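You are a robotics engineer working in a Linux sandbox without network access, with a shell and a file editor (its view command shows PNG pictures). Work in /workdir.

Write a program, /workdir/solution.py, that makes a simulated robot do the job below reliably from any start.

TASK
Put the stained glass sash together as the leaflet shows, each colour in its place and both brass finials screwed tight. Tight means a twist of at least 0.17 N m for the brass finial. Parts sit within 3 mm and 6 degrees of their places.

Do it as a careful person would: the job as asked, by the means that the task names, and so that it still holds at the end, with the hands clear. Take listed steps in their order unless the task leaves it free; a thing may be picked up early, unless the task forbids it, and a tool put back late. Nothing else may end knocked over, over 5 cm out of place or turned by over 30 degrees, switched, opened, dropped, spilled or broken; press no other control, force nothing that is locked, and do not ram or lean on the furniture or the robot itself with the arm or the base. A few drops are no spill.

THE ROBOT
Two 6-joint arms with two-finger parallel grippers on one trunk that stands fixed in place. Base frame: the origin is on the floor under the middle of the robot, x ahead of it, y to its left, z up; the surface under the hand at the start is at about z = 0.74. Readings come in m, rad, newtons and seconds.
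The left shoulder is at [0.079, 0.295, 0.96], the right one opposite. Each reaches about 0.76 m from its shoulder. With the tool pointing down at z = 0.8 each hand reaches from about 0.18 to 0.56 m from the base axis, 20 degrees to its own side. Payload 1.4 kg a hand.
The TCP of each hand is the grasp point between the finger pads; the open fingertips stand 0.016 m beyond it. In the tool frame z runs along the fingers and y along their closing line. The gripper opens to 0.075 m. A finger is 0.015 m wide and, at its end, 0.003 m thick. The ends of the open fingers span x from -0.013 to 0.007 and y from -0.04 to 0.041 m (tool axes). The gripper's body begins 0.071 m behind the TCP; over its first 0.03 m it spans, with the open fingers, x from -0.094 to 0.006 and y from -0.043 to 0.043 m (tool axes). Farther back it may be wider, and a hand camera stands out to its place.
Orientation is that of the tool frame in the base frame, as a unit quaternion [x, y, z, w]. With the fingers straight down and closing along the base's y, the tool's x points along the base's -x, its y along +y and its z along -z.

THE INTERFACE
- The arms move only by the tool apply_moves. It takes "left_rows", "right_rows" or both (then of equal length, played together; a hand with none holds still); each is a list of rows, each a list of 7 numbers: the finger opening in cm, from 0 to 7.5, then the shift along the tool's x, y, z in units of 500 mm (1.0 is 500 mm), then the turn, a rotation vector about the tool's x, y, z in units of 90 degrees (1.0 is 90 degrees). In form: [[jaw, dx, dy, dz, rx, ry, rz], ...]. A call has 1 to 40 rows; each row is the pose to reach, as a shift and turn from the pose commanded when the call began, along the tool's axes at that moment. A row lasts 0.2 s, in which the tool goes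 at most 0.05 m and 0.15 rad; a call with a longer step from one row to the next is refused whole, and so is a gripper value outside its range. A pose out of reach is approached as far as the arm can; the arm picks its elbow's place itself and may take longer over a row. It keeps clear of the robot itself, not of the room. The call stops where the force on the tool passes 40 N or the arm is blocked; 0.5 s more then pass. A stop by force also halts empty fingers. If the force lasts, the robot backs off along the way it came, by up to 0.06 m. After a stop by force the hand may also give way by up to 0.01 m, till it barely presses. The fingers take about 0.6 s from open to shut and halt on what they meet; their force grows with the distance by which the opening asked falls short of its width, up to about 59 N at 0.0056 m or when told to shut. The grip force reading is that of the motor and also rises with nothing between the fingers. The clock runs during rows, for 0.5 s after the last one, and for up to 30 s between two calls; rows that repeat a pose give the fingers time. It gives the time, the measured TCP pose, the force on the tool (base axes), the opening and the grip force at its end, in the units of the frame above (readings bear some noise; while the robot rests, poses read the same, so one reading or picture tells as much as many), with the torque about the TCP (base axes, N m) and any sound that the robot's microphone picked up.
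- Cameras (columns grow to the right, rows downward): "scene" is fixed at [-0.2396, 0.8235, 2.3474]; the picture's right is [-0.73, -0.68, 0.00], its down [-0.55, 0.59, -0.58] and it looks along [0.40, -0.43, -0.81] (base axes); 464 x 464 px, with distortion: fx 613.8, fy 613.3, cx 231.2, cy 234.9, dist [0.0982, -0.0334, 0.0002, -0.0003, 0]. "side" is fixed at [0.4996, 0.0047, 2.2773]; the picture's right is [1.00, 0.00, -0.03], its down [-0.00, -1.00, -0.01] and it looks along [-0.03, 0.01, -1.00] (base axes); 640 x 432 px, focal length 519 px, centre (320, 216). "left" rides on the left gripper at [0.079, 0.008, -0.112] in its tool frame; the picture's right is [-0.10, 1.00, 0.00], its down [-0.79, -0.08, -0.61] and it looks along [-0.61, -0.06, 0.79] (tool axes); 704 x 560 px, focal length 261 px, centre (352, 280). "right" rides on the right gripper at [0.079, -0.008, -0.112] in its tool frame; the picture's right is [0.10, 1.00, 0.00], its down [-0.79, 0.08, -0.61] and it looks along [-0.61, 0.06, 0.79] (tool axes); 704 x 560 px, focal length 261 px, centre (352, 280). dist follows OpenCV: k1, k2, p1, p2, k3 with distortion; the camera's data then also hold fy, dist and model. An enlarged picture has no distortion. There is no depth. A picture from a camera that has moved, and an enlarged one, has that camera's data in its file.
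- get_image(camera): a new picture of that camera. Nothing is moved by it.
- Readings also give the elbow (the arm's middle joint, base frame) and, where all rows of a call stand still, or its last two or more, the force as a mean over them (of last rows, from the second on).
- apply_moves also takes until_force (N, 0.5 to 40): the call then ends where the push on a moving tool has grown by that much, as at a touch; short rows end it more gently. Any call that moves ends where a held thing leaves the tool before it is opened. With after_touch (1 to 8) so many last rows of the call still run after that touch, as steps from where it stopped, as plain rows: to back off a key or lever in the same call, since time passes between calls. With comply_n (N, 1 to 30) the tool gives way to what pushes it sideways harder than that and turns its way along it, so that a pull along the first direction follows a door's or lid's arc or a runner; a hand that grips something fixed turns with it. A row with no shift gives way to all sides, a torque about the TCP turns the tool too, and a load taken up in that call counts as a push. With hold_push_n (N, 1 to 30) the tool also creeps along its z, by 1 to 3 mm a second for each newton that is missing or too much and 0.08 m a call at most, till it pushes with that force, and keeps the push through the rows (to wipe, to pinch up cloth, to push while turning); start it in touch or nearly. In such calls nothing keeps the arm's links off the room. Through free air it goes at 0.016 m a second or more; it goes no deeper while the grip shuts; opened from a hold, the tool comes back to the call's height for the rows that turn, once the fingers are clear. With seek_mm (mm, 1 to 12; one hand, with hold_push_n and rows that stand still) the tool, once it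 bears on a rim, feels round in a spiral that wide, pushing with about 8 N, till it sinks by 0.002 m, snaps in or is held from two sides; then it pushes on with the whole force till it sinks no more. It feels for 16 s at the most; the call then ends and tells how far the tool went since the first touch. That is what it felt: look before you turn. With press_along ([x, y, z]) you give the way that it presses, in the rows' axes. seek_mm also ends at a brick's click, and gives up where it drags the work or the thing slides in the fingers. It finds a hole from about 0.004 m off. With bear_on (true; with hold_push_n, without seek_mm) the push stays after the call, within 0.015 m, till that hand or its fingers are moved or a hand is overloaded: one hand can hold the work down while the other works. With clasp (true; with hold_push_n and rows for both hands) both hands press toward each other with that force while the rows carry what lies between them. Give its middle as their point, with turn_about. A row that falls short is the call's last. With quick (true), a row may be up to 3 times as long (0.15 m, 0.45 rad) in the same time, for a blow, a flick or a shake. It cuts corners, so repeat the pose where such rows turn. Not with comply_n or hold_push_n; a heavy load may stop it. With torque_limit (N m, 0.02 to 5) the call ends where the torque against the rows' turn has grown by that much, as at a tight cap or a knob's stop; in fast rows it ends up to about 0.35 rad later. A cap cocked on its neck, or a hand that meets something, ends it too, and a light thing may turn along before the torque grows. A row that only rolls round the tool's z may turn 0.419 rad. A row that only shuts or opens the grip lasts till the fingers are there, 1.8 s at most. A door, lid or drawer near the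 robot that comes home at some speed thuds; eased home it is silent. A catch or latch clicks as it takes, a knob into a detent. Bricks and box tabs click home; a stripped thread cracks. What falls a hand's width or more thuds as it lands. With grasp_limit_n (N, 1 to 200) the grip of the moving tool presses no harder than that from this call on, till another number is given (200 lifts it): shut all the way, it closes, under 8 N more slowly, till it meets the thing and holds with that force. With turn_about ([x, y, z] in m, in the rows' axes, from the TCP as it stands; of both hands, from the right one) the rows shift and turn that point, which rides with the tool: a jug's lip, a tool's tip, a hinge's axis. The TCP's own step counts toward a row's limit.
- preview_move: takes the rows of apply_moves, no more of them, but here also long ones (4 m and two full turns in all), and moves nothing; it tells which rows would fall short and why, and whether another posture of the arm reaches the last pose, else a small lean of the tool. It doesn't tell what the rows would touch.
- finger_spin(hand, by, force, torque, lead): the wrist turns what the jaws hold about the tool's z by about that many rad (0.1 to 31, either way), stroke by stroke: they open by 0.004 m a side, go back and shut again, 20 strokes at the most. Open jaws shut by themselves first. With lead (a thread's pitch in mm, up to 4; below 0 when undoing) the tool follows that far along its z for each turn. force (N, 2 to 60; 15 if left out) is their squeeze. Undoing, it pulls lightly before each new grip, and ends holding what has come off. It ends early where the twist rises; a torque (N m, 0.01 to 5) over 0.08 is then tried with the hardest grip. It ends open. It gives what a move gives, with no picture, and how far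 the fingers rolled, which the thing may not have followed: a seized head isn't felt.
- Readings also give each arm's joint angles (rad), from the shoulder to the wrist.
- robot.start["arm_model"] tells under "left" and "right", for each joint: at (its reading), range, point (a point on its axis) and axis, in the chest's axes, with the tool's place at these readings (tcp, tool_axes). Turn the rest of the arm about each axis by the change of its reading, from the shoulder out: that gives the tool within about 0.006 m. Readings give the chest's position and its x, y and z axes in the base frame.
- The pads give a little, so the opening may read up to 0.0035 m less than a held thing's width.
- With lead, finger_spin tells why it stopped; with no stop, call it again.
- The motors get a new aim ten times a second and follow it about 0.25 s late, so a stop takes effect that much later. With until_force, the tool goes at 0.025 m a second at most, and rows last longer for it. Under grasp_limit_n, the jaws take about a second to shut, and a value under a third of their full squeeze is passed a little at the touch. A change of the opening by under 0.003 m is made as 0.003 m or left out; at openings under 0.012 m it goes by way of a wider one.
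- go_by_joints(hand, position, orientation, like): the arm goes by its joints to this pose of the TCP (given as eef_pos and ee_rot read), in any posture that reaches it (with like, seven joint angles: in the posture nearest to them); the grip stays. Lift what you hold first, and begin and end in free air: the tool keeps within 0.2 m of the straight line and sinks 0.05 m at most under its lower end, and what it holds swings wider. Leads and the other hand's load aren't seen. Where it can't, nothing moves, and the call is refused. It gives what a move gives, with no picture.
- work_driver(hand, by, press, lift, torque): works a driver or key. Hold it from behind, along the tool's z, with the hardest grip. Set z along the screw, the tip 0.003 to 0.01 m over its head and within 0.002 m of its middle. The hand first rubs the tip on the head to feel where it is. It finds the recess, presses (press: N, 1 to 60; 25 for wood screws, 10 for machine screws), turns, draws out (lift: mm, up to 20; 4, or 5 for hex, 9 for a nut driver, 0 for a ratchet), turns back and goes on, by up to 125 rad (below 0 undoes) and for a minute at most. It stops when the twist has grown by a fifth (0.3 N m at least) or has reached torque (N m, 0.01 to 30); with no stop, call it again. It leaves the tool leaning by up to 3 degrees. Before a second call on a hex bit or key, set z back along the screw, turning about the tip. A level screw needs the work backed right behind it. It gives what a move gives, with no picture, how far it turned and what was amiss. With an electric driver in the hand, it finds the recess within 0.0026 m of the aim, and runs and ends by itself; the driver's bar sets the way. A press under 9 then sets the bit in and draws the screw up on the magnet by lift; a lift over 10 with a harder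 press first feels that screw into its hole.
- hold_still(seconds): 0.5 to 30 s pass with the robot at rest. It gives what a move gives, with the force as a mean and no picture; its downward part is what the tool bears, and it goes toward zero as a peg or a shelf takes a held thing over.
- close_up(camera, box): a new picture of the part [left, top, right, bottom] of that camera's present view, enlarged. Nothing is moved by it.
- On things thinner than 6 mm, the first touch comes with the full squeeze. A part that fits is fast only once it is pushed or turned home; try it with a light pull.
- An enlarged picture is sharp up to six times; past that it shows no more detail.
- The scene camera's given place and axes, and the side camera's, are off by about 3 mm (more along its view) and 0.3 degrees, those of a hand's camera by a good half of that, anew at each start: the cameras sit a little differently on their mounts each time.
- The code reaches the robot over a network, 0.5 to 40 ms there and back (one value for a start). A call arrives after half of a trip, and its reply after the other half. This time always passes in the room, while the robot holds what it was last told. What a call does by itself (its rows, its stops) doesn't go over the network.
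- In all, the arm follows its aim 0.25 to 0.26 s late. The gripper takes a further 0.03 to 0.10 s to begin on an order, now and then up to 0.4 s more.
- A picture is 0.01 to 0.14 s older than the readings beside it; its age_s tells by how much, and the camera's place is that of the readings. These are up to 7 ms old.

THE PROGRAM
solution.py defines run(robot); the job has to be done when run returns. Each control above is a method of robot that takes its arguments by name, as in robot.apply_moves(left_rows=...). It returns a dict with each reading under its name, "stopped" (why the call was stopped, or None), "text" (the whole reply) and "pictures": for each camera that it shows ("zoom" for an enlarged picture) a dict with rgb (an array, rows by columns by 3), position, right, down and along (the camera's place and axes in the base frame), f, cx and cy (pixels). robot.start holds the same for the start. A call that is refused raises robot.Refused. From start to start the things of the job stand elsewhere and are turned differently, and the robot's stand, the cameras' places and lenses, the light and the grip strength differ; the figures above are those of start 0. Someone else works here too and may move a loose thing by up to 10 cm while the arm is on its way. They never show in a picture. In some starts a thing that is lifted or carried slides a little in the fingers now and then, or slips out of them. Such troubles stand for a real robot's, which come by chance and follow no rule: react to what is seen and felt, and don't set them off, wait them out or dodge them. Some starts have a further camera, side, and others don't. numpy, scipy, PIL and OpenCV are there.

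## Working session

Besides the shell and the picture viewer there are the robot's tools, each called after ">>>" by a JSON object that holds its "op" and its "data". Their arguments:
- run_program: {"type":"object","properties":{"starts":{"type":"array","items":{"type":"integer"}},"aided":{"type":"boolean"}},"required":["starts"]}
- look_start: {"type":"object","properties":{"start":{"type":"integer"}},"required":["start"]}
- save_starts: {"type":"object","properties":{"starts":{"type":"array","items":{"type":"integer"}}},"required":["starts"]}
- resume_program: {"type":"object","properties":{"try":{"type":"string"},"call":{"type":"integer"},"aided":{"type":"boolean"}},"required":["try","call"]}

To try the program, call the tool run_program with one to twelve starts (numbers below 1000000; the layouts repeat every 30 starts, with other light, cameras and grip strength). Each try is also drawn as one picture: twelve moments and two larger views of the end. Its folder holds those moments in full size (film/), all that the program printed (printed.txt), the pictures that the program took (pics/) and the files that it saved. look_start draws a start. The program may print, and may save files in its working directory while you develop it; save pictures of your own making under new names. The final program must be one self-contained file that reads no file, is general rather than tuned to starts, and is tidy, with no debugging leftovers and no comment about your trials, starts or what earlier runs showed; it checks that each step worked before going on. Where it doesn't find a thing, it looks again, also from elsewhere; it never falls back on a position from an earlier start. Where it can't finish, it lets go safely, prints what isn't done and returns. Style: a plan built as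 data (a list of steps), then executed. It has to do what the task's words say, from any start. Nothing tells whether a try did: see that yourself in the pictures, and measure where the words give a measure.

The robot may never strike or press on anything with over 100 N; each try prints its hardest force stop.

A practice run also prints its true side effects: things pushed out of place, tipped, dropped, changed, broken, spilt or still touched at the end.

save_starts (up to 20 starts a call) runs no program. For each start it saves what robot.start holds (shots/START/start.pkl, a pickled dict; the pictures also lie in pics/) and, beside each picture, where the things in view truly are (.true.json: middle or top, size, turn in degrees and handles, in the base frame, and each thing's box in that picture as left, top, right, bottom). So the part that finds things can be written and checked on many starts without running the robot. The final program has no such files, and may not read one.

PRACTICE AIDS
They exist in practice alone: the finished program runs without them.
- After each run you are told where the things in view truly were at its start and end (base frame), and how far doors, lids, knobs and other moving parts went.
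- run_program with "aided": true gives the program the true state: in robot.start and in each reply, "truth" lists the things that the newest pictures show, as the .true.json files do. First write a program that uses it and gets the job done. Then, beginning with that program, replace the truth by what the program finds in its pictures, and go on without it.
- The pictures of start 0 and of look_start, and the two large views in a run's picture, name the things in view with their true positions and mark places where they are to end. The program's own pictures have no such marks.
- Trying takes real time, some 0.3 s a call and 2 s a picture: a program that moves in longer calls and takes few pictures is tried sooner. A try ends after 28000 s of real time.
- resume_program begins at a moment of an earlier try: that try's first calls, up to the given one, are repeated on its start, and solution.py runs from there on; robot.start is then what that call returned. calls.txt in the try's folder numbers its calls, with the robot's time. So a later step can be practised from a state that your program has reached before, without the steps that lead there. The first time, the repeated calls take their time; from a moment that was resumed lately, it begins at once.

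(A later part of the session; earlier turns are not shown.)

```bash
cd /workdir; cat src/k_work.py
```

```text
# ---------------------------------------------------------------------------------------------------------------------
# Handling: taking a part, setting it down, setting it into a seat, and screwing a finial down.

PECKS = np.array([[0, 0], [0, 0], [0.7, 0], [-0.7, 0], [0, 0.6], [0, -0.6], [1.4, 0], [-1.4, 0]]) * MM
EMPTY, STROKE_OPENING = 1.2 * MM, 36 * MM
RUNNING_GRIP, RUNNING_TWIST, FINAL_GRIP, FINAL_TWIST = 25, 0.22, 45, 0.27


def squared(body, local, grasp):
    """The pose that a body takes in the hand when the fingers press it square and into their middle."""
    across = local[1, :3]
    if body.kind == "finial" and abs(across[2]) < 0.8:
        across = unit(across * [1, 1, 0])
    else:
        across = np.sign(across) * (np.abs(across) == np.abs(across).max())
    point, axis = apply(local, [grasp.points])[0], np.cross(local[:3, :3] @ across, Y)
    return shift(point * [1, 0, 1]) @ turn(unit(axis), np.arcsin(np.linalg.norm(axis))) @ shift(-point) @ local


def backed_off(tool, length):
    return shift(length * way_out(tool)) @ tool


class Fitting:
    """A part on its way into its seat in a holder; the twist tells which way round it goes in."""

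    def __init__(self, step, arm, part, holder, twist):
        self.step, self.arm, self.part, self.holder, self.twist = step, arm, part, holder, twist
        self.entry, self.inside, self.lever = step.entry * MM, step.inside * MM, max(0.03, part.shape.box[:, 0].max())

    def seat(self, height=0.0):
        return self.holder.pose() @ seat_of(self.step, height) @ self.twist

    def tool(self, height, aside=(0, 0)):
        return self.seat(height) @ shift([*aside, 0]) @ inverse(self.part.relative())

    def foot(self):
        return self.part.relative()[:3, 3]

    def height(self):
        return (inverse(self.seat()) @ self.part.pose())[2, 3]

    def release(self):
        """The height down to which the hand can follow the part."""
        grasp, fall = self.twist @ inverse(self.part.relative()), self.step.fall * MM
        return fall and min(lowest_heights(self.step, grasp[None], self.arm.width + 3 * MM)[0], fall)

    def spots(self):
        """The places to look at closely, each as the corners of a box."""
        length = self.part.shape.box[:, 0].max()
        boxes = [span(0.02, x * MM) for x in (-STUD_X, STUD_X)] if self.step.kind == "head rail" else [(-length, length)]
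        return [apply(self.seat(self.entry), grid(xs, span(0.02), (-0.005, 0.02))) for xs in boxes]


class Worker(Surveyor):
    def __init__(self, robot):
        super().__init__(robot)
        self.frame = self.missing[0][0]
        self.planner, self.origins, self.whereabouts = Planner(self.scene, self.frame), {}, {}

    def settle(self, arm, target, point=FINGERTIP, within=0.7 * MM, yaw_weight=0.04):
        """Steers till a point of the tool is over its place."""
        for _ in range(4):
            miss, twist = arm.miss(target, point), as_twist(target @ inverse(arm.pose()))[3:]
            if np.linalg.norm(miss * [1, 1, 0.25]) < within and np.linalg.norm(twist * [0.04, 0.04, yaw_weight]) < within:
                break
            arm.steer(target, point, yaw_weight)

    def take(self, way):
        """Closes a hand on a body, looking at it on the way."""
        arm, body, grasp = way.arm, way.body, way.grasp
        if min(hand_gaps(arm, arm.q[None], opening, self.scene.poses())[0] for opening in (0, grasp.openings)) < 8 * MM:
            self.travel(arm, REST)
        arm.jaw = arm.width = grasp.openings
        self.travel(arm, arm.solve(backed_off(body.pose() @ grasp.poses, 0.045), margin=0.7))
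        for length in (0.016, 0):
            expected = inverse(arm.pose()) @ body.pose() @ grasp.poses
            self.locate([body], [arm], [apply(body.pose(), grasp.points + grid(*[span(min(0.12, 2 * body.shape.radius))] * 3))])
            surprise = as_twist(inverse(arm.pose() @ expected) @ body.pose() @ grasp.poses)
            if np.linalg.norm(surprise * np.repeat([1, 0.05], 3)) > 8 * MM + length / 2:
                raise Trouble(f"the {body} stands a little elsewhere")
            arm.glide(backed_off(body.pose() @ grasp.poses, length))
        self.settle(arm, body.pose() @ grasp.poses, within=1.2 * MM)
        self.origins.setdefault(body, (body.carrier, body.relative()))
        arm.grip(0, 12 if body.kind == "rack" else 200)
        if not -3 * MM < arm.width - grasp.widths < 3 * MM + 8 * MM * grasp.rough or arm.width < EMPTY:
            arm.grip(grasp.openings)
            raise Lost(body)
        self.whereabouts[body] = [(body.carrier, body.relative())]
        local = inverse(arm.pose()) @ body.pose()
        body.put(arm, local if slides(body, grasp) else squared(body, local, grasp), doubt(0.3, 0.3))
        unsettle(body, 4 if grasp.rough else 1.5)
        if not slides(body, grasp):
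            arm.burden = [(5, LINKS[5] + apply(body.relative(), [body.shape.centre])[0], MASSES[body.kind.split()[-1]])]

    def let_go(self, arm, opening):
        arm.burden = []
        arm.follow([arm.q], 0.01, learn=False)
        arm.grip(opening)

    def set_down(self, arm, tool, opening):
        """Lowers what a hand holds onto the table, lets go, and looks where it has come to rest."""
        body, tool = self.scene.held(arm), shift(-1.5 * MM * Z) @ tool
        arm.glide(tool, 0.006, learn=False)
        arm.steer(tool, FINGERTIP, learn=False)
        T = at_rest(body.kind, body.pose())
        self.let_go(arm, opening)
        body.put(None, T, table_doubt(T, 2, 2))
        self.whereabouts.pop(body)
        self.withdraw(arm, way_out(arm.pose()))
        self.locate([body], [arm], leeway=1)

    def carry(self, way):
        """Takes a body and sets it down on the table."""
        arm, body, grasp = way.arm, way.body, way.grasp
        level = body.kind in LEVEL_LOADS
        path = self.planner.level_path(arm, body, grasp, self.scene.poses(), way.goal) if level else None
        if level and path is None:
            raise Trouble(f"there is no free way for the {body}")
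        self.take(way)
        tool = way.goal @ (grasp.poses if level or grasp.rough else inverse(body.relative()))
        if level:
            arm.glide(path[0] @ grasp.poses, 0.006, learn=False)
            arm.trace(path @ grasp.poses, 0.008, learn=False)
        else:
            arm.glide(shift(0.012 * Z) @ arm.pose())
            self.travel(arm, arm.solve(shift(0.02 * Z) @ tool, margin=0.5))
            if not grasp.rough:
                self.locate([body], [arm])
                tool = way.goal @ inverse(body.relative())
        self.set_down(arm, tool, grasp.openings)

    def align(self, fitting, eyes, height):
        """Brings the part over its entry, by eye."""
        arm = fitting.arm
        for _ in range(3):
            self.settle(arm, fitting.tool(height), fitting.foot(), 0.6 * MM, fitting.lever)
            foreseen = fitting.tool(height)
            self.locate([fitting.part, fitting.holder], eyes, fitting.spots(), leeway=0.5)
            if np.linalg.norm(apply(inverse(foreseen) @ fitting.tool(height), [fitting.foot()]) - fitting.foot()) < 1.2 * MM:
                break

    def enter(self, fitting, start, aside, pushes):
        """Lowers the part in short steps till it is inside; where it sticks, pushes and wiggles it. Tells whether it got in."""
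        arm, foot, stalls = fitting.arm, fitting.foot(), 0
        self.settle(arm, fitting.tool(start, aside), foot, 0.4 * MM, fitting.lever)
        while fitting.height() > fitting.inside:
            before = fitting.height()
            caught = before < fitting.entry - 2 * MM
            if stalls < 2:
                arm.steer(fitting.tool(before - (3.5 + 2 * stalls) * MM, aside), foot, fitting.lever, learn=False)
            elif stalls < 4 and pushes or stalls < 6 and caught:
                arm.press(-min(3 * stalls - 2, 7) * Z + caught * (-1) ** stalls * min(stalls, 4) * fitting.seat()[:3, 0], foot)
            else:
                return False
            stalls = 0 if before - fitting.height() > (1 if stalls < 2 else 2.5) * MM else stalls + 1
        return True

    def lower(self, fitting):
        """Lowers the part as far as the hand can follow it. Tells whether it got deep enough to be let go."""
        arm, end = fitting.arm, fitting.release()
        for _ in range(6):
            before = fitting.height()
            if before < end + 1.5 * MM:
                break
            arm.glide(fitting.tool(max(end, before - 0.04)), 0.007, learn=False)
            if before - fitting.height() < 1 * MM:
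                arm.press(-6 * Z, fitting.foot())
                if before - fitting.height() < 2 * MM:
                    break
        return fitting.height() < max(end + 4 * MM, 0.7 * fitting.entry)

    def insert(self, fitting):
        """Brings a held part to its seat, watched by the other hand's camera, and lets it go in there. Gives the watching hands."""
        arm, part, holder = fitting.arm, fitting.part, fitting.holder
        self.travel(arm, arm.solve(fitting.tool(fitting.entry + 0.022), margin=0.5))
        busy = arm.solve(np.array([fitting.tool(fitting.entry), fitting.tool(fitting.release())]), margin=0)
        eyes = [arm] + self.watch(arm.other, np.vstack(fitting.spots()), busy, arm.pose()[:3, 0 if part.kind == "finial" else 1])
        self.locate([part, holder], eyes, [corners(part, holder)])
        self.align(fitting, eyes, fitting.entry + (15 if fitting.step.fall or fitting.entry > 0.06 else 7) * MM)
        self.whereabouts[part].insert(0, (holder, seat_of(fitting.step) @ fitting.twist))
        start = fitting.entry + 3 * MM
        for attempt, aside in enumerate(PECKS):
            if self.enter(fitting, start, aside, attempt > 1) and self.lower(fitting):
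                break
            start = min(fitting.entry, fitting.height() + 2 * MM) + 3 * MM
            arm.glide(fitting.tool(start + 2 * MM), 0.005, learn=False)
            self.locate([part, holder], eyes, fitting.spots(), leeway=1)
        else:
            raise Trouble(f"the {part} doesn't go in")
        self.let_go(arm, arm.width + 13 * MM)
        part.put(*self.whereabouts.pop(part)[0], doubt([0.5, 0.5, 3], 0.7))
        self.withdraw(arm, Z)
        return eyes

    def twist(self, arm, tools, grip, pace, torque):
        """Grips a finial, turns it through these poses and lets go. Tells whether the torque was reached on the way."""
        self.settle(arm, tools[0], within=1 * MM)
        arm.grip(0, grip)
        if abs(arm.width - 24 * MM) > 3 * MM:
            raise Trouble("the fingers didn't close on the finial")
        try:
            arm.trace(shift(-1 * MM * Z) @ tools[1:], pace, learn=False, torque_limit=torque)
        except Stopped:
            pass
        reason = arm.reply["stopped"] or ""
        arm.grip(STROKE_OPENING)
        return "torque grew" in reason

    def screw(self, step, finial):
        """Runs a finial down its stud in strokes; once it stops on the head rail, tightens it with a slow, firm one."""
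        arm, angles = max(((arm, stroke_angles(arm, self.frame.pose() @ seat_of(step))) for arm in self.arms), key=lambda pair: len(pair[1]))
        if len(angles) < 10:
            raise Trouble("no hand reaches the finial")
        fitting = Fitting(step, arm, finial, self.frame, np.eye(4))
        turns = turn(Z, angles) @ FINIAL_GRASP
        arm.jaw = arm.width = STROKE_OPENING
        self.travel(arm, arm.solve(fitting.seat(0.035) @ turns[0], margin=0.5))
        eyes = [arm] + self.watch(arm.other, fitting.spots()[0], arm.solve(fitting.seat() @ turns[::6], margin=0), arm.pose()[:3, 0])
        self.locate([finial, self.frame], eyes, fitting.spots(), leeway=1.5)
        arm.glide(fitting.seat(fitting.height()) @ turns[0])
        stops = 0
        for _ in range(1000 // len(angles)):
            height = fitting.height()
            tools = fitting.seat(height) @ turns
            if stops and height < stops * 0.7 * MM:
                if self.twist(arm, tools[:6], FINAL_GRIP, 0.004, FINAL_TWIST):
                    return self.withdraw(arm, Z)
                stops = 0
            else:
                stops = stops + 1 if self.twist(arm, tools, RUNNING_GRIP, 0.04, RUNNING_TWIST) or height < -0.1 * MM else 0
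            reached = np.argmax(np.trace(inverse(arm.pose()) @ tools, axis1=1, axis2=2))
            arm.trace(tools[reached::-1], 0.09, quick=True)
            finial.loosen(doubt([0, 0, 1], 0))
            self.locate([finial, self.frame], eyes, fitting.spots(), leeway=1)
        raise Trouble("the finial doesn't get tight")
```

```bash
cd /workdir; cat src/j_survey.py src/l_main.py
```

```text
# ---------------------------------------------------------------------------------------------------------------------
# Finding the things on the table.

THINGS = ["frame", "rack", "rack", "block", "head rail"] + 3 * ["cross bar"] + 2 * ["finial"]
LOOKOUTS = np.array([[0.1, -0.3, 1.7, 1.5, np.pi / 2, 0], [0.6, 0, 1.45, 1.5, np.pi / 2, 0], [-0.1, 0.45, 1, 1.5, np.pi / 2, -0.5],
                     [-0.75, 0.3, 1.1, 1.5, np.pi / 2, -0.9], [0.9, 0.4, 1.05, 1.5, np.pi / 2, -0.5],
                     [-0.3, 0.5, 0.95, 1.5, np.pi / 2, 0.6], [0.3, 0.5, 0.95, 1.5, np.pi / 2, 0.4],
                     [-0.35, 0.05, 1.35, 1.5, np.pi / 2, -0.2]])
LIKELY, PROVEN = 0.35, 0.38


class Surveyor(Hands):
    def __init__(self, robot):
        super().__init__(robot)
        self.missing, self.marks = [], []
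        for kind in THINGS:
            base = Body(self.scene.filter, kind, None, np.eye(4), doubt(0, 0))
            self.missing.append([base] + [Body(self.scene.filter, name, base, local, doubt([1, 0.4, 0.2], [1.2, 0.4, 1]))
                                          for name, local in CONTENTS.get(kind, [])])

    def lose(self, body):
        """Takes a body out of the scene, with all that it carries, to be searched for."""
        group = [body] + [other for other in self.scene.bodies if other.carrier is body]
        self.scene.bodies = [other for other in self.scene.bodies if other not in group]
        self.missing.append(group)

    def overview(self, arm):
        """A whole view from a hand's camera, fitted to the known bodies, and the materials of its pixels; None if it doesn't fit."""
        view, before = self.picture(arm.camera), self.scene.save()
        if arm.camera.table_colour is None:
            arm.camera.table_colour = table_colour(view)
        supports = fit(self.scene, [view], self.scene.bodies)
        if supports and np.median(list(supports.values())) < PROVEN:
            self.scene.restore(before)
            return view, None
        labels = materials_in(view)
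        self.marks.append(at_points(view, labels, SPOTS, UNKNOWN))
        trusted = np.array(self.marks[min(2, len(self.marks) // 3):])
        self.scene.table = ConvexHull(largest_patch((trusted == TABLE).any(axis=0))[:, :2]).equations
        return view, labels

    def prove(self, template, view, T):
        """Looks closely at a likely pose, and adds the group to the scene if its edges are there."""
        scene, group, base, before = self.scene, template.group, template.group[0], self.scene.save()
        close = self.picture(view.camera, apply(T, template.corners))
        labels = materials_in(close)
        if template.radius < 0.05:
            T = template.refined(scene, close, labels, T)
        base.put(None, at_rest(base.kind, T @ template.rest), table_doubt(template.rest, 60, 12))
        for pane in group[1:] if base.kind == "rack" else []:
            pane.kind = glass_of(close, labels, pane.pose())
        scene.bodies += group
        supports = fit(scene, [view, close], group, within=min(0.012, template.radius / 12))
        if min(supports.get(base, 0), np.mean([supports.get(body, 0) for body in group])) > PROVEN:
            return True
        scene.restore(before)
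        return False

    def look_for_missing(self, arm, fallen):
        """Searches a hand's view for what is missing; what has fallen may lie in any way."""
        view, labels = self.overview(arm)
        absent = set()
        for group in list(self.missing) if labels is not None else []:
            kind = group[0].kind
            for rest in RESTS.get(kind, [np.eye(4)])[:None if fallen else 1] if kind not in absent else []:
                template = Template(group, rest)
                found = template.search(self.scene, view, labels) if template.radius > 0.05 or self.scene.bodies else []
                if any(score > LIKELY and self.prove(template, view, T) for score, T in found):
                    self.missing.remove(group)
                    break
            else:
                absent.add(kind)

    def look_round(self, least, fallen):
        """Looks from one place after another till nothing is missing."""
        for number, (posture, arm) in enumerate(itertools.product(LOOKOUTS, self.arms)):
            if number >= least and not self.missing:
                return
            self.travel(arm, posture)
            self.look_for_missing(arm, fallen)
        if self.missing:
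            raise Trouble("not found: " + ", ".join(group[0].kind for group in self.missing))

    def survey(self):
        """Finds the table, the things on it and the leaflet's stand, which hides a patch of the table."""
        self.look_round(8, False)
        marks = np.array(self.marks[2:])
        patch = largest_patch((marks == PAPER).any(axis=0) & (marks != TABLE).all(axis=0) & (self.scene.inside_table(SPOTS) > 0))
        if len(patch) > 50:
            hull = ConvexHull(patch[:, :2])
            front = np.argmin(np.ptp(patch[hull.simplices, 1], axis=1) * hull.equations[:, 0])
            yaw = np.arctan2(hull.equations[front, 0], -hull.equations[front, 1])
            T = shift(patch[hull.simplices[front, 0]]) @ turn(Z, yaw)
            x, y, _ = apply(inverse(T), patch).T
            self.scene.add("leaflet", None, T @ shift((x[y < 0.04].min() + x[y < 0.04].max()) / 2 * X), doubt(0, 0))


# ---------------------------------------------------------------------------------------------------------------------
# The job: its tasks, what is done when one of them fails, and the plan.

Task = namedtuple("Task", "words action arguments")
ATTEMPTS = 8


class Builder(Worker):
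    def __init__(self, robot):
        super().__init__(robot)
        self.site, self.seated = np.eye(4), {}

    def prepare(self):
        """Brings the frame to where the hands reach all its seats, and the parts to where they can be taken."""
        self.site, moves = self.planner.best_preparation(self.site)
        for move in moves:
            self.carry(move)

    def fetch(self, step):
        """The way to take a step's part and set it in; where there is none, a part is moved first."""
        for _ in range(5):
            standing = self.scene.poses()
            first = self.planner.jobs([s for s in STEPS if s not in self.seated], standing)[0][1]
            parts = sorted((part for part in self.scene.all(step.kind) if part.carrier is not self.frame), key=lambda part: part is not first)
            way = next(filter(None, (self.planner.fitting(step, part, standing) for part in parts)), None)
            if way:
                return way
            errand = next(filter(None, (self.planner.errand(step, part, standing, standing) for part in parts)), None)
            if np.abs(self.frame.pose() - self.site)[:2].max() > 0.04:
                errand = self.planner.carrying(self.frame, standing, self.site[None], lambda goal: 0) or errand
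            if not errand:
                break
            self.carry(errand)
        raise Trouble(f"no hand can bring a {step.kind} to its seat")

    def offset(self, step):
        """How far a step's part is from its seat, and by how much it leans."""
        T = inverse(seat_of(step)) @ self.seated[step].relative()
        return T[:3, 3], np.arccos(min(1, T[2, 2]))

    def install(self, step):
        """Sets a part into the frame and sees that it sits there."""
        if step in self.seated and self.seated[step].carrier is self.frame:
            eyes = self.watch_any(self.seated[step])
        else:
            self.seated.pop(step, None)
            way = self.fetch(step)
            arm, part, lift, twist = way.arm, way.body, lift_of(way.body), way.goal
            self.take(way)
            arm.glide(shift(lift * Z) @ arm.pose(), 0.008, learn=False)
            if part.kind == "finial":
                part.put(arm, part.relative() @ way.grasp.poses @ inverse(FINIAL_GRASP), doubt(1, 1))
                twist = turn(Z, np.median(stroke_angles(arm, self.frame.pose() @ seat_of(step))))
            self.seated[step] = part
            eyes = self.insert(Fitting(step, arm, part, self.frame, twist))
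        part = self.seated[step]
        self.locate([part], eyes, leeway=1.5)
        way, lean = self.offset(step)
        if np.linalg.norm(way * [1, 1, 0]) > 2.5 * MM or way[2] > (step.inside if part.kind == "finial" else 2.5) * MM or lean > 5 * DEG:
            raise Trouble(f"the {part} doesn't sit in its place")

    def tighten(self, step):
        self.screw(step, self.seated[step])

    def tidy(self):
        """Puts the racks back where they stood, and clears the hands."""
        for rack in [body for body in self.origins if body.kind == "rack"]:
            home = self.origins[rack][1]
            away = as_twist(inverse(home) @ rack.pose())
            if np.linalg.norm(away[:3]) > 0.035 or abs(away[5]) > 22 * DEG:
                x, y, yaw = grid(*[np.arange(-0.024, 0.025, 0.008)] * 2, (0, -0.2, 0.2)).T
                goals = (home @ shift(np.column_stack([x, y, 0 * x])) @ turn(Z, yaw))[np.argsort(np.hypot(x, y) + 0.03 * np.abs(yaw))[:90]]
                way = self.planner.carrying(rack, self.scene.poses(), goals, lambda goal: 0, enough=1)
                if not way:
                    raise Trouble("no hand can put the rack back")
                self.carry(way)
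        for arm in self.arms:
            self.travel(arm, REST)

    def watch_any(self, body):
        """Brings the cameras of the free hands to where they see a body."""
        return [eye for arm in self.arms if not self.scene.held(arm) for eye in self.watch(arm, corners(body))]

    def put_away(self, arm, body):
        """Gets rid of what a hand holds: back into its holder, or onto the table."""
        holder, local = self.whereabouts[body][-1]
        if body.kind in LEVEL_LOADS:
            return self.set_down(arm, at_rest(body.kind, body.pose()) @ inverse(body.relative()), arm.width + 16 * MM)
        self.extract(arm, body)
        if holder:
            self.insert(Fitting(Step(body.kind, 0, 0, 15, 7, 0), arm, body, holder, local))
        else:
            self.travel(arm, arm.solve(shift(0.02 * Z) @ local @ inverse(body.relative()), margin=0.3))
            self.set_down(arm, local @ inverse(body.relative()), arm.width + 16 * MM)

    def extract(self, arm, body):
        """Lifts a held part straight up till it is free."""
        lifts = shift(np.arange(0.005, 0.17, 0.005)[:, None] * Z)
        free = gaps(apply(lifts @ body.pose(), body.shape.skin), 0, self.scene.poses([body])) > 8 * MM
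        arm.trace((lifts @ arm.pose())[:free.argmax() + 1], 0.008, learn=False)

    def refind(self, body, places):
        """Looks for a body in the places where it may be, and failing that all over the table."""
        for carrier, local in places:
            body.put(carrier, local, doubt(1, 1) if carrier else table_doubt(local, 1, 1))
            eyes = self.watch_any(body)
            try:
                if eyes:
                    return self.locate([body], eyes, leeway=1.5, needed=PROVEN / (SEEN_AT_ALL if body.kind == "finial" else SEEN_WELL))
            except Lost:
                pass
        self.lose(body)

    def recover(self, trouble):
        """Empties and frees the hands, and finds again what has been moved or dropped."""
        lost = {}
        if isinstance(trouble, Lost) and not isinstance(trouble.body.carrier, Arm):
            lost = {body: [(body.carrier, body.relative())] for body in (trouble.body.carrier, trouble.body) if body}
        for arm in self.arms:
            body = self.scene.held(arm)
            if body:
                arm.grip(0, 12 if body.kind == "rack" else 200)
                if arm.width > EMPTY:
                    self.put_away(arm, body)
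                    continue
                arm.burden, lost[body] = [], self.whereabouts.pop(body)
                body.put(*lost[body][-1], doubt(1, 1))
            if hand_gaps(arm, arm.q[None], 0, self.scene.poses())[0] < 0.012:
                arm.grip(max(arm.jaw, arm.width + 10 * MM * (arm.jaw == 0)))
                self.withdraw(arm, way_out(arm.pose()))
        for body, places in lost.items():
            if body in self.scene.bodies:
                self.refind(body, places)
        self.look_round(0, True)

    def achieve(self, task):
        """Tries a task, and again after each failure has been dealt with. Tells whether it got done."""
        trouble = None
        for attempt in range(ATTEMPTS):
            try:
                if trouble:
                    self.recover(trouble)
                self.planner.variety = 0.4 * attempt
                task.action(self, *task.arguments)
                return True
            except (Trouble, ValueError, IndexError) as failure:
                trouble = failure
                print(f"Couldn't {task.words} yet: {trouble}.")
        return False

    def give_up(self):
        """Lets go of what is still held and clears the hands, as far as that can be done safely."""
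        self.missing = []
        self.achieve(Task("empty the hands", Builder.recover, [None]))
        self.achieve(PLAN[-1])


PLAN = [
    Task("find the parts", Builder.survey, []),
    Task("bring the frame and the parts in reach", Builder.prepare, []),
    *[Task(f"set in the {step.kind} at {step.x} mm", Builder.install, [step]) for step in STEPS if step.kind != "finial"],
    *[Task(f"{words} the finial at {step.x} mm", action, [step]) for step in STEPS if step.kind == "finial"
      for words, action in (("put on", Builder.install), ("tighten", Builder.tighten))],
    Task("put the racks back and clear the hands", Builder.tidy, []),
]


def run(robot):
    builder = Builder(robot)
    for number, task in enumerate(PLAN):
        if not builder.achieve(task):
            builder.give_up()
            print("Not done:", "; ".join(task.words for task in PLAN[number:]))
            return
    print("The sash is put together and both finials are tight.")
```

```bash
cd /workdir; cat src/c_model.py; cat dev/trace.py dev/full.py dev/mock.py scratch/m1.py scratch/lg.sh dev/build.sh
```

```text
# ---------------------------------------------------------------------------------------------------------------------
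# The model: bodies whose poses hang on each other, and the filter that holds the corrections to these poses.

class Filter:
    def __init__(self):
        self.mean, self.covariance = np.zeros(0), np.zeros((0, 0))

    def extend(self, sigma):
        """Adds unknowns with these standard deviations and gives their places."""
        size, more = len(self.mean), len(sigma)
        self.mean, self.covariance = np.pad(self.mean, (0, more)), np.pad(self.covariance, (0, more))
        self.fade(slice(size, size + more), 0, np.diag(np.square(sigma)))
        return slice(size, size + more)

    def fade(self, places, keep, noise):
        """Keeps that share of some unknowns, and adds noise to them."""
        self.mean[places] *= keep
        self.covariance[places] *= keep
        self.covariance[:, places] *= keep
        self.covariance[places, places] += noise


def doubt(shifts, turns):
    """The standard deviations of a twist, from mm and degrees."""
    return np.r_[np.broadcast_to(shifts, 3) * MM, np.broadcast_to(turns, 3) * DEG]


class Body:
    """A part or a camera. Its pose is held relative to what carries it: the table (None), another body or a hand."""

    def __init__(self, filter_, kind, carrier, local, sigma):
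        self.filter, self.kind, self.carrier, self.local, self.places = filter_, kind, carrier, local, filter_.extend(sigma)

    def __str__(self):
        return self.kind

    @property
    def shape(self):
        return SHAPES[self.kind]

    def relative(self):
        return self.local @ as_pose(self.filter.mean[self.places])

    def pose(self):
        return self.carrier.pose() @ self.relative() if self.carrier else self.relative()

    def centre(self):
        return apply(self.pose(), [self.shape.centre])[0]

    def jacobian(self):
        """The twist of the body for a change of each unknown."""
        J = self.carrier.jacobian() if self.carrier else np.zeros((6, len(self.filter.mean)))
        J[:, self.places] += adjoint(self.carrier.pose() @ self.local if self.carrier else self.local)
        return J

    def put(self, carrier, local, sigma):
        """Starts afresh from a new pose."""
        self.carrier, self.local = carrier, local
        self.filter.fade(self.places, 0, np.diag(np.square(sigma)))

    def loosen(self, sigma, pivot=None):
        """Allows that the body has moved, by a twist about its centre or about a pose given in its axes."""
        spread = adjoint(as_pose(self.filter.mean[self.places]) @ (shift(self.shape.centre) if pivot is None else pivot)) * sigma
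        self.filter.fade(self.places, 1, spread @ spread.T)

    def rides_on(self, other):
        return self is other or isinstance(self.carrier, Body) and self.carrier.rides_on(other)


def table_doubt(T, slide, yaw):
    """The doubt, in its own axes, of a body that rests on the table."""
    vertical = np.abs(T[2, :3]) > 0.7
    return doubt(np.where(vertical, 0.02, slide), np.where(vertical, yaw, 0.01))


# ---------------------------------------------------------------------------------------------------------------------
# Seeing: the edges of the bodies are looked for near where the model has them, from coarse to fine.

SEEN_WELL, SEEN_AT_ALL, FINEST = 0.24, 0.15, 0.8


class View:
    def __init__(self, picture, camera):
        self.camera, self.f, self.rgb = camera, picture["f"], np.ascontiguousarray(picture["rgb"])
        self.middle, self.size = np.array([picture["cx"], picture["cy"]]) - 0.5, np.array(self.rgb.shape[1::-1])

    def project(self, points):
        """Pixels and depths of points of the room."""
        local = apply(inverse(self.camera.pose()), points)
        return local[..., :2] / np.maximum(local[..., 2:], 1e-3) * self.f + self.middle, local[..., 2]

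    def shows(self, pixels, depths):
        return (depths > 0.03) & np.all((pixels > 4) & (pixels < self.size - 5), axis=-1)

    def rays(self, pixels):
        return np.column_stack([(pixels - self.middle) / self.f, np.ones(len(pixels))]) @ self.camera.pose()[:3, :3].T


class Camera(Body):
    def __init__(self, filter_, name, arm, picture, sigma):
        T = pose(picture["position"], Rotation.from_matrix(np.column_stack([picture[k] for k in ("right", "down", "along")])))
        super().__init__(filter_, name, arm, inverse(chain(name, arm.q)[6]) @ T if arm else T, sigma)
        self.whole, self.table_colour = View(picture, self), None


def ball_hits(origin, rays, balls):
    """Where each ray first meets one of the balls, as a multiple of the ray."""
    centres, length = balls[:, :3] - origin, np.linalg.norm(rays, axis=1, keepdims=True)
    ahead = rays @ centres.T / length
    inside = balls[:, 3] ** 2 - np.sum(centres ** 2, axis=1) + ahead ** 2
    return np.where((inside > 0) & (ahead > 0), ahead - np.sqrt(np.abs(inside)), np.inf).min(axis=1) / length[:, 0]


class Outline:
    """The edges of one body that one view should show, and the changes of colour found across them."""

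    def __init__(self, view, body, scene, plain):
        self.view, self.body = view, body
        shape, T, C = body.shape, body.pose(), view.camera.pose()
        points = apply(T, shape.points)
        pixels, depths = view.project(points)
        sight = shape.points - apply(inverse(T), [C[:3, 3]])
        front1, front2 = (np.sum(normals * sight, axis=1) < 0 for normals in (shape.normals1, shape.normals2))
        chosen = np.flatnonzero(view.shows(pixels, depths) & np.where(shape.rounded, front1 != front2, front1 | front2))
        if len(chosen):
            pitch = shape.spacing * view.f / np.median(depths[chosen])
            chosen = chosen[::max(1, int(4 / pitch), len(chosen) // 900)]
        rays = points[chosen] - C[:3, 3]
        chosen = chosen[scene.cast(view.camera, rays)[0] > 1 - 0.7 * MM / np.linalg.norm(rays, axis=1)]
        tangents = view.project(points[chosen] + 0.1 * MM * shape.tangents[chosen] @ T[:3, :3].T)[0] - pixels[chosen]
        usable = np.linalg.norm(tangents, axis=1) * depths[chosen] / view.f > 0.03 * MM
        normals = unit(tangents) @ [[0, 1], [-1, 0]]
        before, after = (scene.cast(view.camera, view.rays(pixels[chosen] + s * normals))[1] for s in (-2, 2))
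        change = COLOURS[after] - COLOURS[before]
        change -= change.mean(axis=1, keepdims=True)
        signed = (np.linalg.norm(change, axis=1) > 35) & (before != UNKNOWN) & (after != UNKNOWN) & (shape.materials[chosen] < STEEL)
        hole = shape.materials[chosen] == HOLE
        inward = view.project(points[chosen] + 0.1 * MM * shape.normals2[chosen] @ T[:3, :3].T)[0] - pixels[chosen]
        change[hole] = np.sign(np.sum(inward * normals, axis=1))[hole, None] * (COLOURS[HOLE] - COLOURS[WOOD])
        signed |= hole
        usable &= signed | plain
        chosen, self.normals, self.change, self.signed = (a[usable] for a in (chosen, normals, unit(change), signed))
        self.pixels, self.scale = pixels[chosen], view.f / depths[chosen]
        self.edges = np.unique(shape.edge_numbers[chosen], return_inverse=True)[1]
        slope = -np.sum(self.normals * (self.pixels - view.middle), axis=1) / view.f
        push = np.column_stack([self.normals, slope]) * self.scale[:, None] @ C[:3, :3].T @ T[:3, :3]
        self.rows = np.hstack([push, np.cross(shape.points[chosen], push)])
        self.jacobian = adjoint(inverse(T)) @ (body.jacobian() - view.camera.jacobian())

    def spread(self):
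        """By how many pixels the edges may lie off."""
        covariance = self.jacobian @ self.body.filter.covariance @ self.jacobian.T
        return np.sqrt(np.percentile(np.sum(self.rows @ covariance * self.rows, axis=1), 80))

    def probe(self, sigma):
        """Finds the three strongest changes of colour across each edge point."""
        steps = np.arange(-int(2 * sigma) - 4, int(2 * sigma) + 5)
        profile = 0.0
        for aside in (-2, 0, 2):
            at = (self.pixels + aside * self.normals @ [[0, 1], [-1, 0]])[:, None] + steps[:, None] * self.normals[:, None]
            profile += cv2.remap(self.view.rgb, at.astype(np.float32), None, cv2.INTER_LINEAR, None, cv2.BORDER_REPLICATE) / 3
        slope = profile[:, 2:] - profile[:, :-2]
        score = np.where(self.signed[:, None], np.einsum("nsc,nc->ns", slope, self.change), np.linalg.norm(slope, axis=2) / 2)
        a, b, c = score[:, :-2], score[:, 1:-1], score[:, 2:]
        offsets = steps[2:-2] + np.clip((a - c) / np.minimum(a - 2 * b + c, -1e-6) / 2, -0.5, 0.5)
        strengths = np.where((b > a) & (b >= c) & (b > 3), b * b / (b * b + 144), 0)
        best = np.argsort(-strengths, axis=1)[:, :3]
        self.offsets, self.strengths = np.take_along_axis(offsets, best, 1), np.take_along_axis(strengths, best, 1)
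        self.sigma = sigma

    def evidence(self, twist):
        """What the edges near a twist of the body say of it, as information matrix and vector; each edge may be biased."""
        likely = self.strengths * np.exp(-((self.offsets - (self.rows @ twist)[:, None]) / self.sigma) ** 2 / 2)
        total = likely.sum(axis=1)
        offsets, self.weights = np.sum(likely * self.offsets, axis=1) / (total + 1e-9), total / (total + 0.3)
        weights = self.weights / self.sigma ** 2 / 2
        table = np.column_stack([self.rows, offsets])
        sums = np.stack([np.bincount(self.edges, weights * column) for column in table.T], axis=1)
        bias = (self.body.shape.doubt * self.scale.mean()) ** 2 + (0.3 * self.sigma) ** 2
        joint = table.T * weights @ table - sums.T / (np.bincount(self.edges, weights) + 1 / bias) @ sums
        return joint[:6, :6], joint[:6, 6]

    def coverage(self):
        """How well the edges that were found, and all of them, fix each direction; those between colours count the most."""
        ways = unit(self.rows[:, :3])
        weighted = ways.T * np.where(self.signed, 1, 0.2)
        return np.array([weighted * self.weights @ ways, weighted @ ways])


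def support(coverage):
    """The share of the edges that were found, in the direction for which it is least."""
    found, expected = coverage
    floor = (0.01 * np.trace(expected) + 2) * np.eye(3)
    return np.linalg.eigvals(np.linalg.solve(expected + floor, found + floor * np.trace(found) / np.trace(expected))).real.min()


def certainty(supports, body):
    """From 1 on, a body counts as seen. Brass mirrors what is round it, and so shows fewer of its edges."""
    return supports.get(body, 0) / (SEEN_AT_ALL if body.kind == "finial" else SEEN_WELL)


def fit(scene, views, bodies, within=np.inf):
    """Corrects the model by the edges of these bodies in these views; tells for each body in sight how well it fits."""
    state, prior = scene.filter, scene.filter.mean.copy()
    sigmas = {}
    for view, body in itertools.product(views, [body for body in bodies if body.kind != "leaflet"]):
        outline = Outline(view, body, scene, True)
        if len(outline.rows) >= 12:
            sigmas[view, body] = np.clip(min(1.3 * outline.spread(), within * outline.scale.mean()), 2 * FINEST, 30)
    supports = {}
    while sigmas:
        outlines = [Outline(view, body, scene, sigma < 4) for (view, body), sigma in sigmas.items()]
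        outlines = [outline for outline in outlines if len(outline.rows) >= 8]
        for outline in outlines:
            outline.probe(sigmas[outline.view, outline.body])
        last = max(sigmas.values()) <= FINEST
        twists = [np.zeros(6)] * len(outlines)
        start = state.mean.copy()
        for round_ in range(6):
            found = [outline.evidence(twist) for outline, twist in zip(outlines, twists)]
            if last and round_ == 4:
                supports = {body: support(sum(outline.coverage() for outline in outlines if outline.body is body))
                            for body in {outline.body for outline in outlines}}
                found = [pair for pair, outline in zip(found, outlines) if supports[outline.body] > SEEN_AT_ALL]
                outlines = [outline for outline in outlines if supports[outline.body] > SEEN_AT_ALL]
            if not outlines:
                state.mean, gain = prior.copy(), None
                break
            H = np.vstack([outline.jacobian for outline in outlines])
            A, b = block_diag(*[matrix for matrix, _ in found]), np.concatenate([vector for _, vector in found])
            HP = H @ state.covariance
            gain = np.linalg.solve(np.eye(len(b)) + HP @ H.T @ A, HP).T
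            state.mean = prior + gain @ (b - A @ H @ (prior - start))
            twists = (H @ (state.mean - start)).reshape(-1, 6)
        if last:
            if gain is not None:
                covariance = state.covariance - gain @ A @ HP
                state.covariance = (covariance + covariance.T) / 2
            break
        sigmas = {pair: max(FINEST, 0.5 * sigma) for pair, sigma in sigmas.items()}
    return supports
import io,traceback,functools
LOG=open('log.txt','w') if 'Stub' not in globals() else sys.stdout
SAVE_OVERLAYS=False
class Counted:
    def __init__(s,robot,n=0): s.__dict__.update(robot=robot,n=n,start=robot.start,Refused=robot.Refused,t=0,last=None)
    def __getattr__(s,name):
        f=getattr(s.robot,name)
        def call(**k):
            s.n+=1; w=time.time(); r=f(**k); s.t=r.get('t',s.t); s.last=r; a=STATS.setdefault(name,[0,0,0]); a[0]+=1; a[1]+=round(time.time()-w,2); a[2]+=len(k.get('left_rows') or k.get('right_rows') or [])
            txt=r.get('text','')
            extra=[l for l in txt.split('\n') if not l.startswith(('t:','left_','right_','chest ')) and l.strip() and 'joints allow' not in l] if name not in ('get_image','close_up') else []
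            if extra: log('   !',name,' | '.join(extra)[:400])
            return r
        return call
STATS={}; ROBOT=[None]; T0=time.time()
def log(*a): print('[%d %.0fs w%.0f]'%(ROBOT[0].n,ROBOT[0].t,time.time()-T0),*a,file=LOG,flush=True)
class Pk(pickle.Pickler):
    def persistent_id(s,o):
        if o is ROBOT[0]: return 'robot'
        if isinstance(o,np.ndarray) and o.dtype==np.uint8 and o.ndim==3: return ('png',cv2.imencode('.jpg',o,[cv2.IMWRITE_JPEG_QUALITY,97])[1].tobytes())
        if isinstance(o,Shape): return 'shape:'+next(k for k,v in SHAPES.items() if v is o)
        if isinstance(o,type) and globals().get(o.__name__) is o: return 'class:'+o.__name__
class Upk(pickle.Unpickler):
    def persistent_load(s,p): return cv2.imdecode(np.frombuffer(p[1],np.uint8),1) if p[0]=='png' else ROBOT[0] if p=='robot' else SHAPES[p[6:]] if p[:6]=='shape:' else globals()[p[6:]]
def dump(obj,name):
    try: Pk(open(name,'wb')).dump(obj)
    except Exception as e: log('dump failed',repr(e))
def load(name): return Upk(open(name,'rb')).load()
def wrap(cls,name):
    def deco(f):
        old=getattr(cls,name); setattr(cls,name,lambda s,*a,**k: f(old,s,*a,**k)); return f
    return deco
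FITS=[]; _fit=fit
def fit(scene,views,bodies,**k):
    r=_fit(scene,views,bodies,**k); FITS.append((views,r)); return r
def in_seat(fitting): return tw(inverse(fitting.seat())@fitting.part.pose())
@wrap(Hands,'locate')
def _(old,s,bodies,arms,*a,**k):
    FITS.clear(); before=[b.pose() for b in bodies]; rel=[b.relative() for b in bodies]; ok=False
    saved=s.scene.save()
    try: r=old(s,bodies,arms,*a,**k); ok=True; return r
    finally:
        log('  look' if ok else '  LOST',''.join(a.hand[0] for a in arms),'; '.join('%s %s d%s'%(b,'/'.join('%.2f'%r.get(b,-1) for _,r in FITS),tw(inverse(T)@b.relative()).round(1)) for b,T in zip(bodies,rel)))
        if FITS and (SAVE_OVERLAYS or not ok):
            for i,v in enumerate(FITS[0][0]): overlay(s.scene,v,'o%04d_%d.jpg'%(ROBOT[0].n,i))
        if FITS and (SAVE_OVERLAYS or not ok): dump((s.scene,saved,bodies,FITS[0][0]),'loc_%04d.pkl'%ROBOT[0].n)
@wrap(Worker,'take')
def _(old,s,way):
    log('take',way.body,way.arm,'grasp',tw(way.grasp.poses).round(0),'rough' if way.grasp.rough else '','at',way.body.centre().round(3)*100); old(s,way); log('  width %.1f force %.0f'%(way.arm.width*1000,way.arm.reply[way.arm.hand+'_gripper_force']))
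@wrap(Worker,'settle')
def _(old,s,arm,target,point=FINGERTIP,*a,**k):
    n=ROBOT[0].n; m=arm.miss(target,point); old(s,arm,target,point,*a,**k); log('  settle',ROBOT[0].n-n,m*1000,'->',arm.miss(target,point)*1000,tw(target@inverse(arm.pose()))[3:])
def traced(name):
    @wrap(Worker,name)
    def _(old,s,fitting,*a,**k):
        saved={n:getattr(Arm,n) for n in ('steer','press','glide')}; tr=[]
        for n,f in saved.items(): setattr(Arm,n,lambda a_,*b,f=f,n=n,**c: (f(a_,*b,**c),tr.append(('' if n=='steer' else n[0].upper())+'(%.1f %.1f %.1f)'%tuple(in_seat(fitting)[:3])))[0])
        r=None
        try: r=old(s,fitting,*a,**k); return r
        finally:
            for n,f in saved.items(): setattr(Arm,n,f)
            log('  '+name,r,' '.join(tr),in_seat(fitting)[3:].round(1))
traced('enter'); traced('lower')
def wrench(arm): return 'F',np.round(arm.reply[arm.hand+'_wrist_force'],1),'T',np.round(arm.reply[arm.hand+'_wrist_torque'],2)
@wrap(Worker,'twist')
def _(old,s,arm,tools,grip,*a):
    r=old(s,arm,tools,grip,*a); log('  twist',grip,r,'h %.1f'%((tools[0][2,3]-s.frame.pose()[2,3])/MM-183-20),'off',tw(inverse(tools[0])@arm.pose())[[0,1,2,5]].round(1)); return r
@wrap(Surveyor,'prove')
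def _(old,s,t,v,T):
    r=old(s,t,v,T); b=t.group[0]
    if r or SAVE_OVERLAYS: log('  prove',b,r,(T[:2,3]*100).round(0),'/'.join('%.0f'%(100*FITS[-1][1].get(x,0)) for x in t.group))
    FITS.clear(); return r
@wrap(Surveyor,'overview')
def _(old,s,arm):
    r=old(s,arm); log(' overview',arm,'%.2f'%np.median(list(FITS[-1][1].values()) or [0]),[str(g[0]) for g in s.missing]); overlay(s.scene,r[0],'v%04d.jpg'%ROBOT[0].n); FITS.clear(); return r
def xy(T): return '(%.0f,%.0f,%.0f)'%(T[0,3]*100,T[1,3]*100,np.degrees(np.arctan2(T[1,1],T[0,1]))-90)
def moves_text(moves): return ' '.join(f"{m.body.kind[:3]}{m.arm.hand[0].upper()}{'~'*int(m.grasp.rough)}{'!'*int(m.body.kind=='frame' and m.grasp.widths<.025)}{'^'*int(m.body.kind=='finial' and not is_lying(m.goal))}" for m in moves)
@wrap(Planner,'preparation')
def _(old,s,site,*a):
    t=time.process_time(); r=old(s,site,*a); log('site',xy(site),'bad',r[1],'%.0fs'%(time.process_time()-t),moves_text(r[0])); return r
@wrap(Worker,'carry')
def _(old,s,way): log('CARRY',way.body,'to',xy(way.goal)); old(s,way); log('  down at',xy(way.body.pose()))

RESUME=None; UPTO=99
_print=print; NOTES=[]
def print(*a,**k):
    if k: return _print(*a,**k)
    log('###',*a); e=sys.exc_info()[1]
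    if e is not None:
        tb=traceback.extract_tb(e.__traceback__); log('    at',' > '.join(f.name for f in tb if f.name not in('_','<lambda>','achieve')))
        if not isinstance(e,Trouble): log(traceback.format_exc())
        if not isinstance(e,(Trouble,)) or len(NOTES)>=14: raise KeyboardInterrupt
        NOTES.append('%d:%s'%(ROBOT[0].n,str(e)[:60])); dump(BUILDER[0],'fail_%04d.pkl'%ROBOT[0].n)
BUILDER=[None]
def run(robot):
    ROBOT[0]=robot=Counted(robot)
    if RESUME: W=load(RESUME); robot.n=int(RESUME[-8:-4])
    else: W=Builder(robot); W.done=0
    BUILDER[0]=W
    try:
        while W.done<min(UPTO,len(PLAN)):
            dump(W,'state_%04d.pkl'%robot.n); log('TASK',W.done,PLAN[W.done].words)
            if not W.achieve(PLAN[W.done]): W.give_up(); break
            W.done+=1
        dump(W,'state_%04d.pkl'%robot.n)
    except (Exception,KeyboardInterrupt) as e: log(traceback.format_exc()); NOTES.append(repr(e.__context__ or e)[:80])
    log('END',W.done,STATS,'cpu',time.process_time()); _print('done',W.done,'of',len(PLAN),'troubles',len(NOTES),NOTES[:2])
class Mock:
    class Refused(Exception): pass
    def __init__(s,n):
        s.start=pickle.load(open(f'/workdir/shots/{n}/start.pkl','rb')); s.start['truth']=things(n)
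        s.q={h:np.delete(s.start[h+'_joint angles'],2) for h in SIDE}; s.w={h:.075 for h in SIDE}; s.calls=0; s.rows=0; s.pics=0; s.width_of=lambda h:0.02
    def reply(s,**k):
        s.calls+=1; r=dict(stopped=None,text='',t=0,**k)
        for h in SIDE:
            r[h+'_joint angles']=np.insert(s.q[h],2,0).tolist(); r[h+'_eef_pos']=chain(h,s.q[h])[6,:3,3].tolist(); r[h+'_grip_width']=s.w[h]
            r[h+'_gripper_force']=0; r[h+'_mean force']=r[h+'_wrist_force']=r[h+'_wrist_torque']=[0,0,0]
        return r
    def apply_moves(s,left_rows=None,right_rows=None,**k):
        for h,rows in (('left',left_rows),('right',right_rows)):
            if rows is None: continue
            assert 1<=len(rows)<=40; T0=chain(h,s.q[h])[6]; P=T0; s.rows+=len(rows)
            for r in rows:
                assert 0<=r[0]<=7.5
                T=T0@as_pose(np.array(r[1:])*np.repeat([.5,np.pi/2],3)); d=as_twist(inverse(P)@T); P=T
                d=d/(3 if k.get("quick") else 1); assert np.linalg.norm(d[:3])<=.05 and (np.linalg.norm(d[3:])<=.15 or np.linalg.norm(d[3:5])<1e-3 and abs(d[5])<.419),d
            s.q[h]=joints_for(h,T); assert not np.isnan(s.q[h]).any(); s.w[h]=r[0]/100 if r[0]>0 else s.width_of(h)
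        return s.reply()
    def go_by_joints(s,hand,position,orientation,like): s.q[hand]=joints_for(hand,pose(position,Rotation.from_quat(orientation))); return s.reply()
    def hold_still(s,seconds): return s.reply()
    def finger_spin(s,**k): r=s.reply(); r['stopped']='tight'; return r
    def get_image(s,camera): s.pics+=1; return s.reply(pictures={camera:s.start['pictures'][camera]})
    def close_up(s,camera,box): s.pics+=1; return s.reply(pictures={'zoom':s.start['pictures'][camera]})
def fit(scene,views,bodies,**k): return {b:.6 for b in bodies}
def overlay(*a,**k): pass
FRICTION*=1e-3
exec(open('/workdir/scratch/lib2.py').read()); os.makedirs('/tmp/mock',exist_ok=True); os.chdir('/tmp/mock')
for f in ['/workdir/dev/mock.py','/workdir/dev/trace.py','/workdir/dev/full.py']: exec(compile(open(f).read(),f,'exec'))
def dump(*a): pass
@wrap(Worker,'take')
def _(old,s,way): m.width_of=lambda h: float(way.grasp.widths); old(s,way)
@wrap(Worker,'twist')
def _(old,s,arm,*a): m.width_of=lambda h:.024; old(s,arm,*a); return True
def survey(s):
    from_truth(s.scene,things(START)); s.missing=[]; s.frame=s.planner.frame=s.scene.all('frame')[0]
    for a in s.arms: s.travel(a,REST)
PLAN[0]=PLAN[0]._replace(action=survey)
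for START in map(int,sys.argv[1:]):
    m=Mock(START); NOTES.clear(); t=time.time(); run(m); _print('RESULT',START,m.calls,m.rows,m.pics,'%.0fs'%(time.time()-t))
#!/bin/sh
# usage: lg.sh run [from] [to]
grep -v -e '^  File' -e '^    [a-zA-Z~^]' -e '^     ' -e 'joints allow a turn.*]$' /workdir/runs/$1*/log.txt | cut -c1-${W:-230} | awk -F'[][ ]' -v a=${2:-0} -v b=${3:-99999} '{n=($2+0>0)?$2+0:n} n>=a && n<=b'
#!/bin/sh
# usage: build.sh [extra files]  -> solution.py
cd /workdir; if [ $# -eq 0 ]; then cat src/[a-z]_*.py > solution.py; else cat src/[a-z]_*.py dev/devlib.py "$@" > solution.py; fi; python -m py_compile solution.py
```

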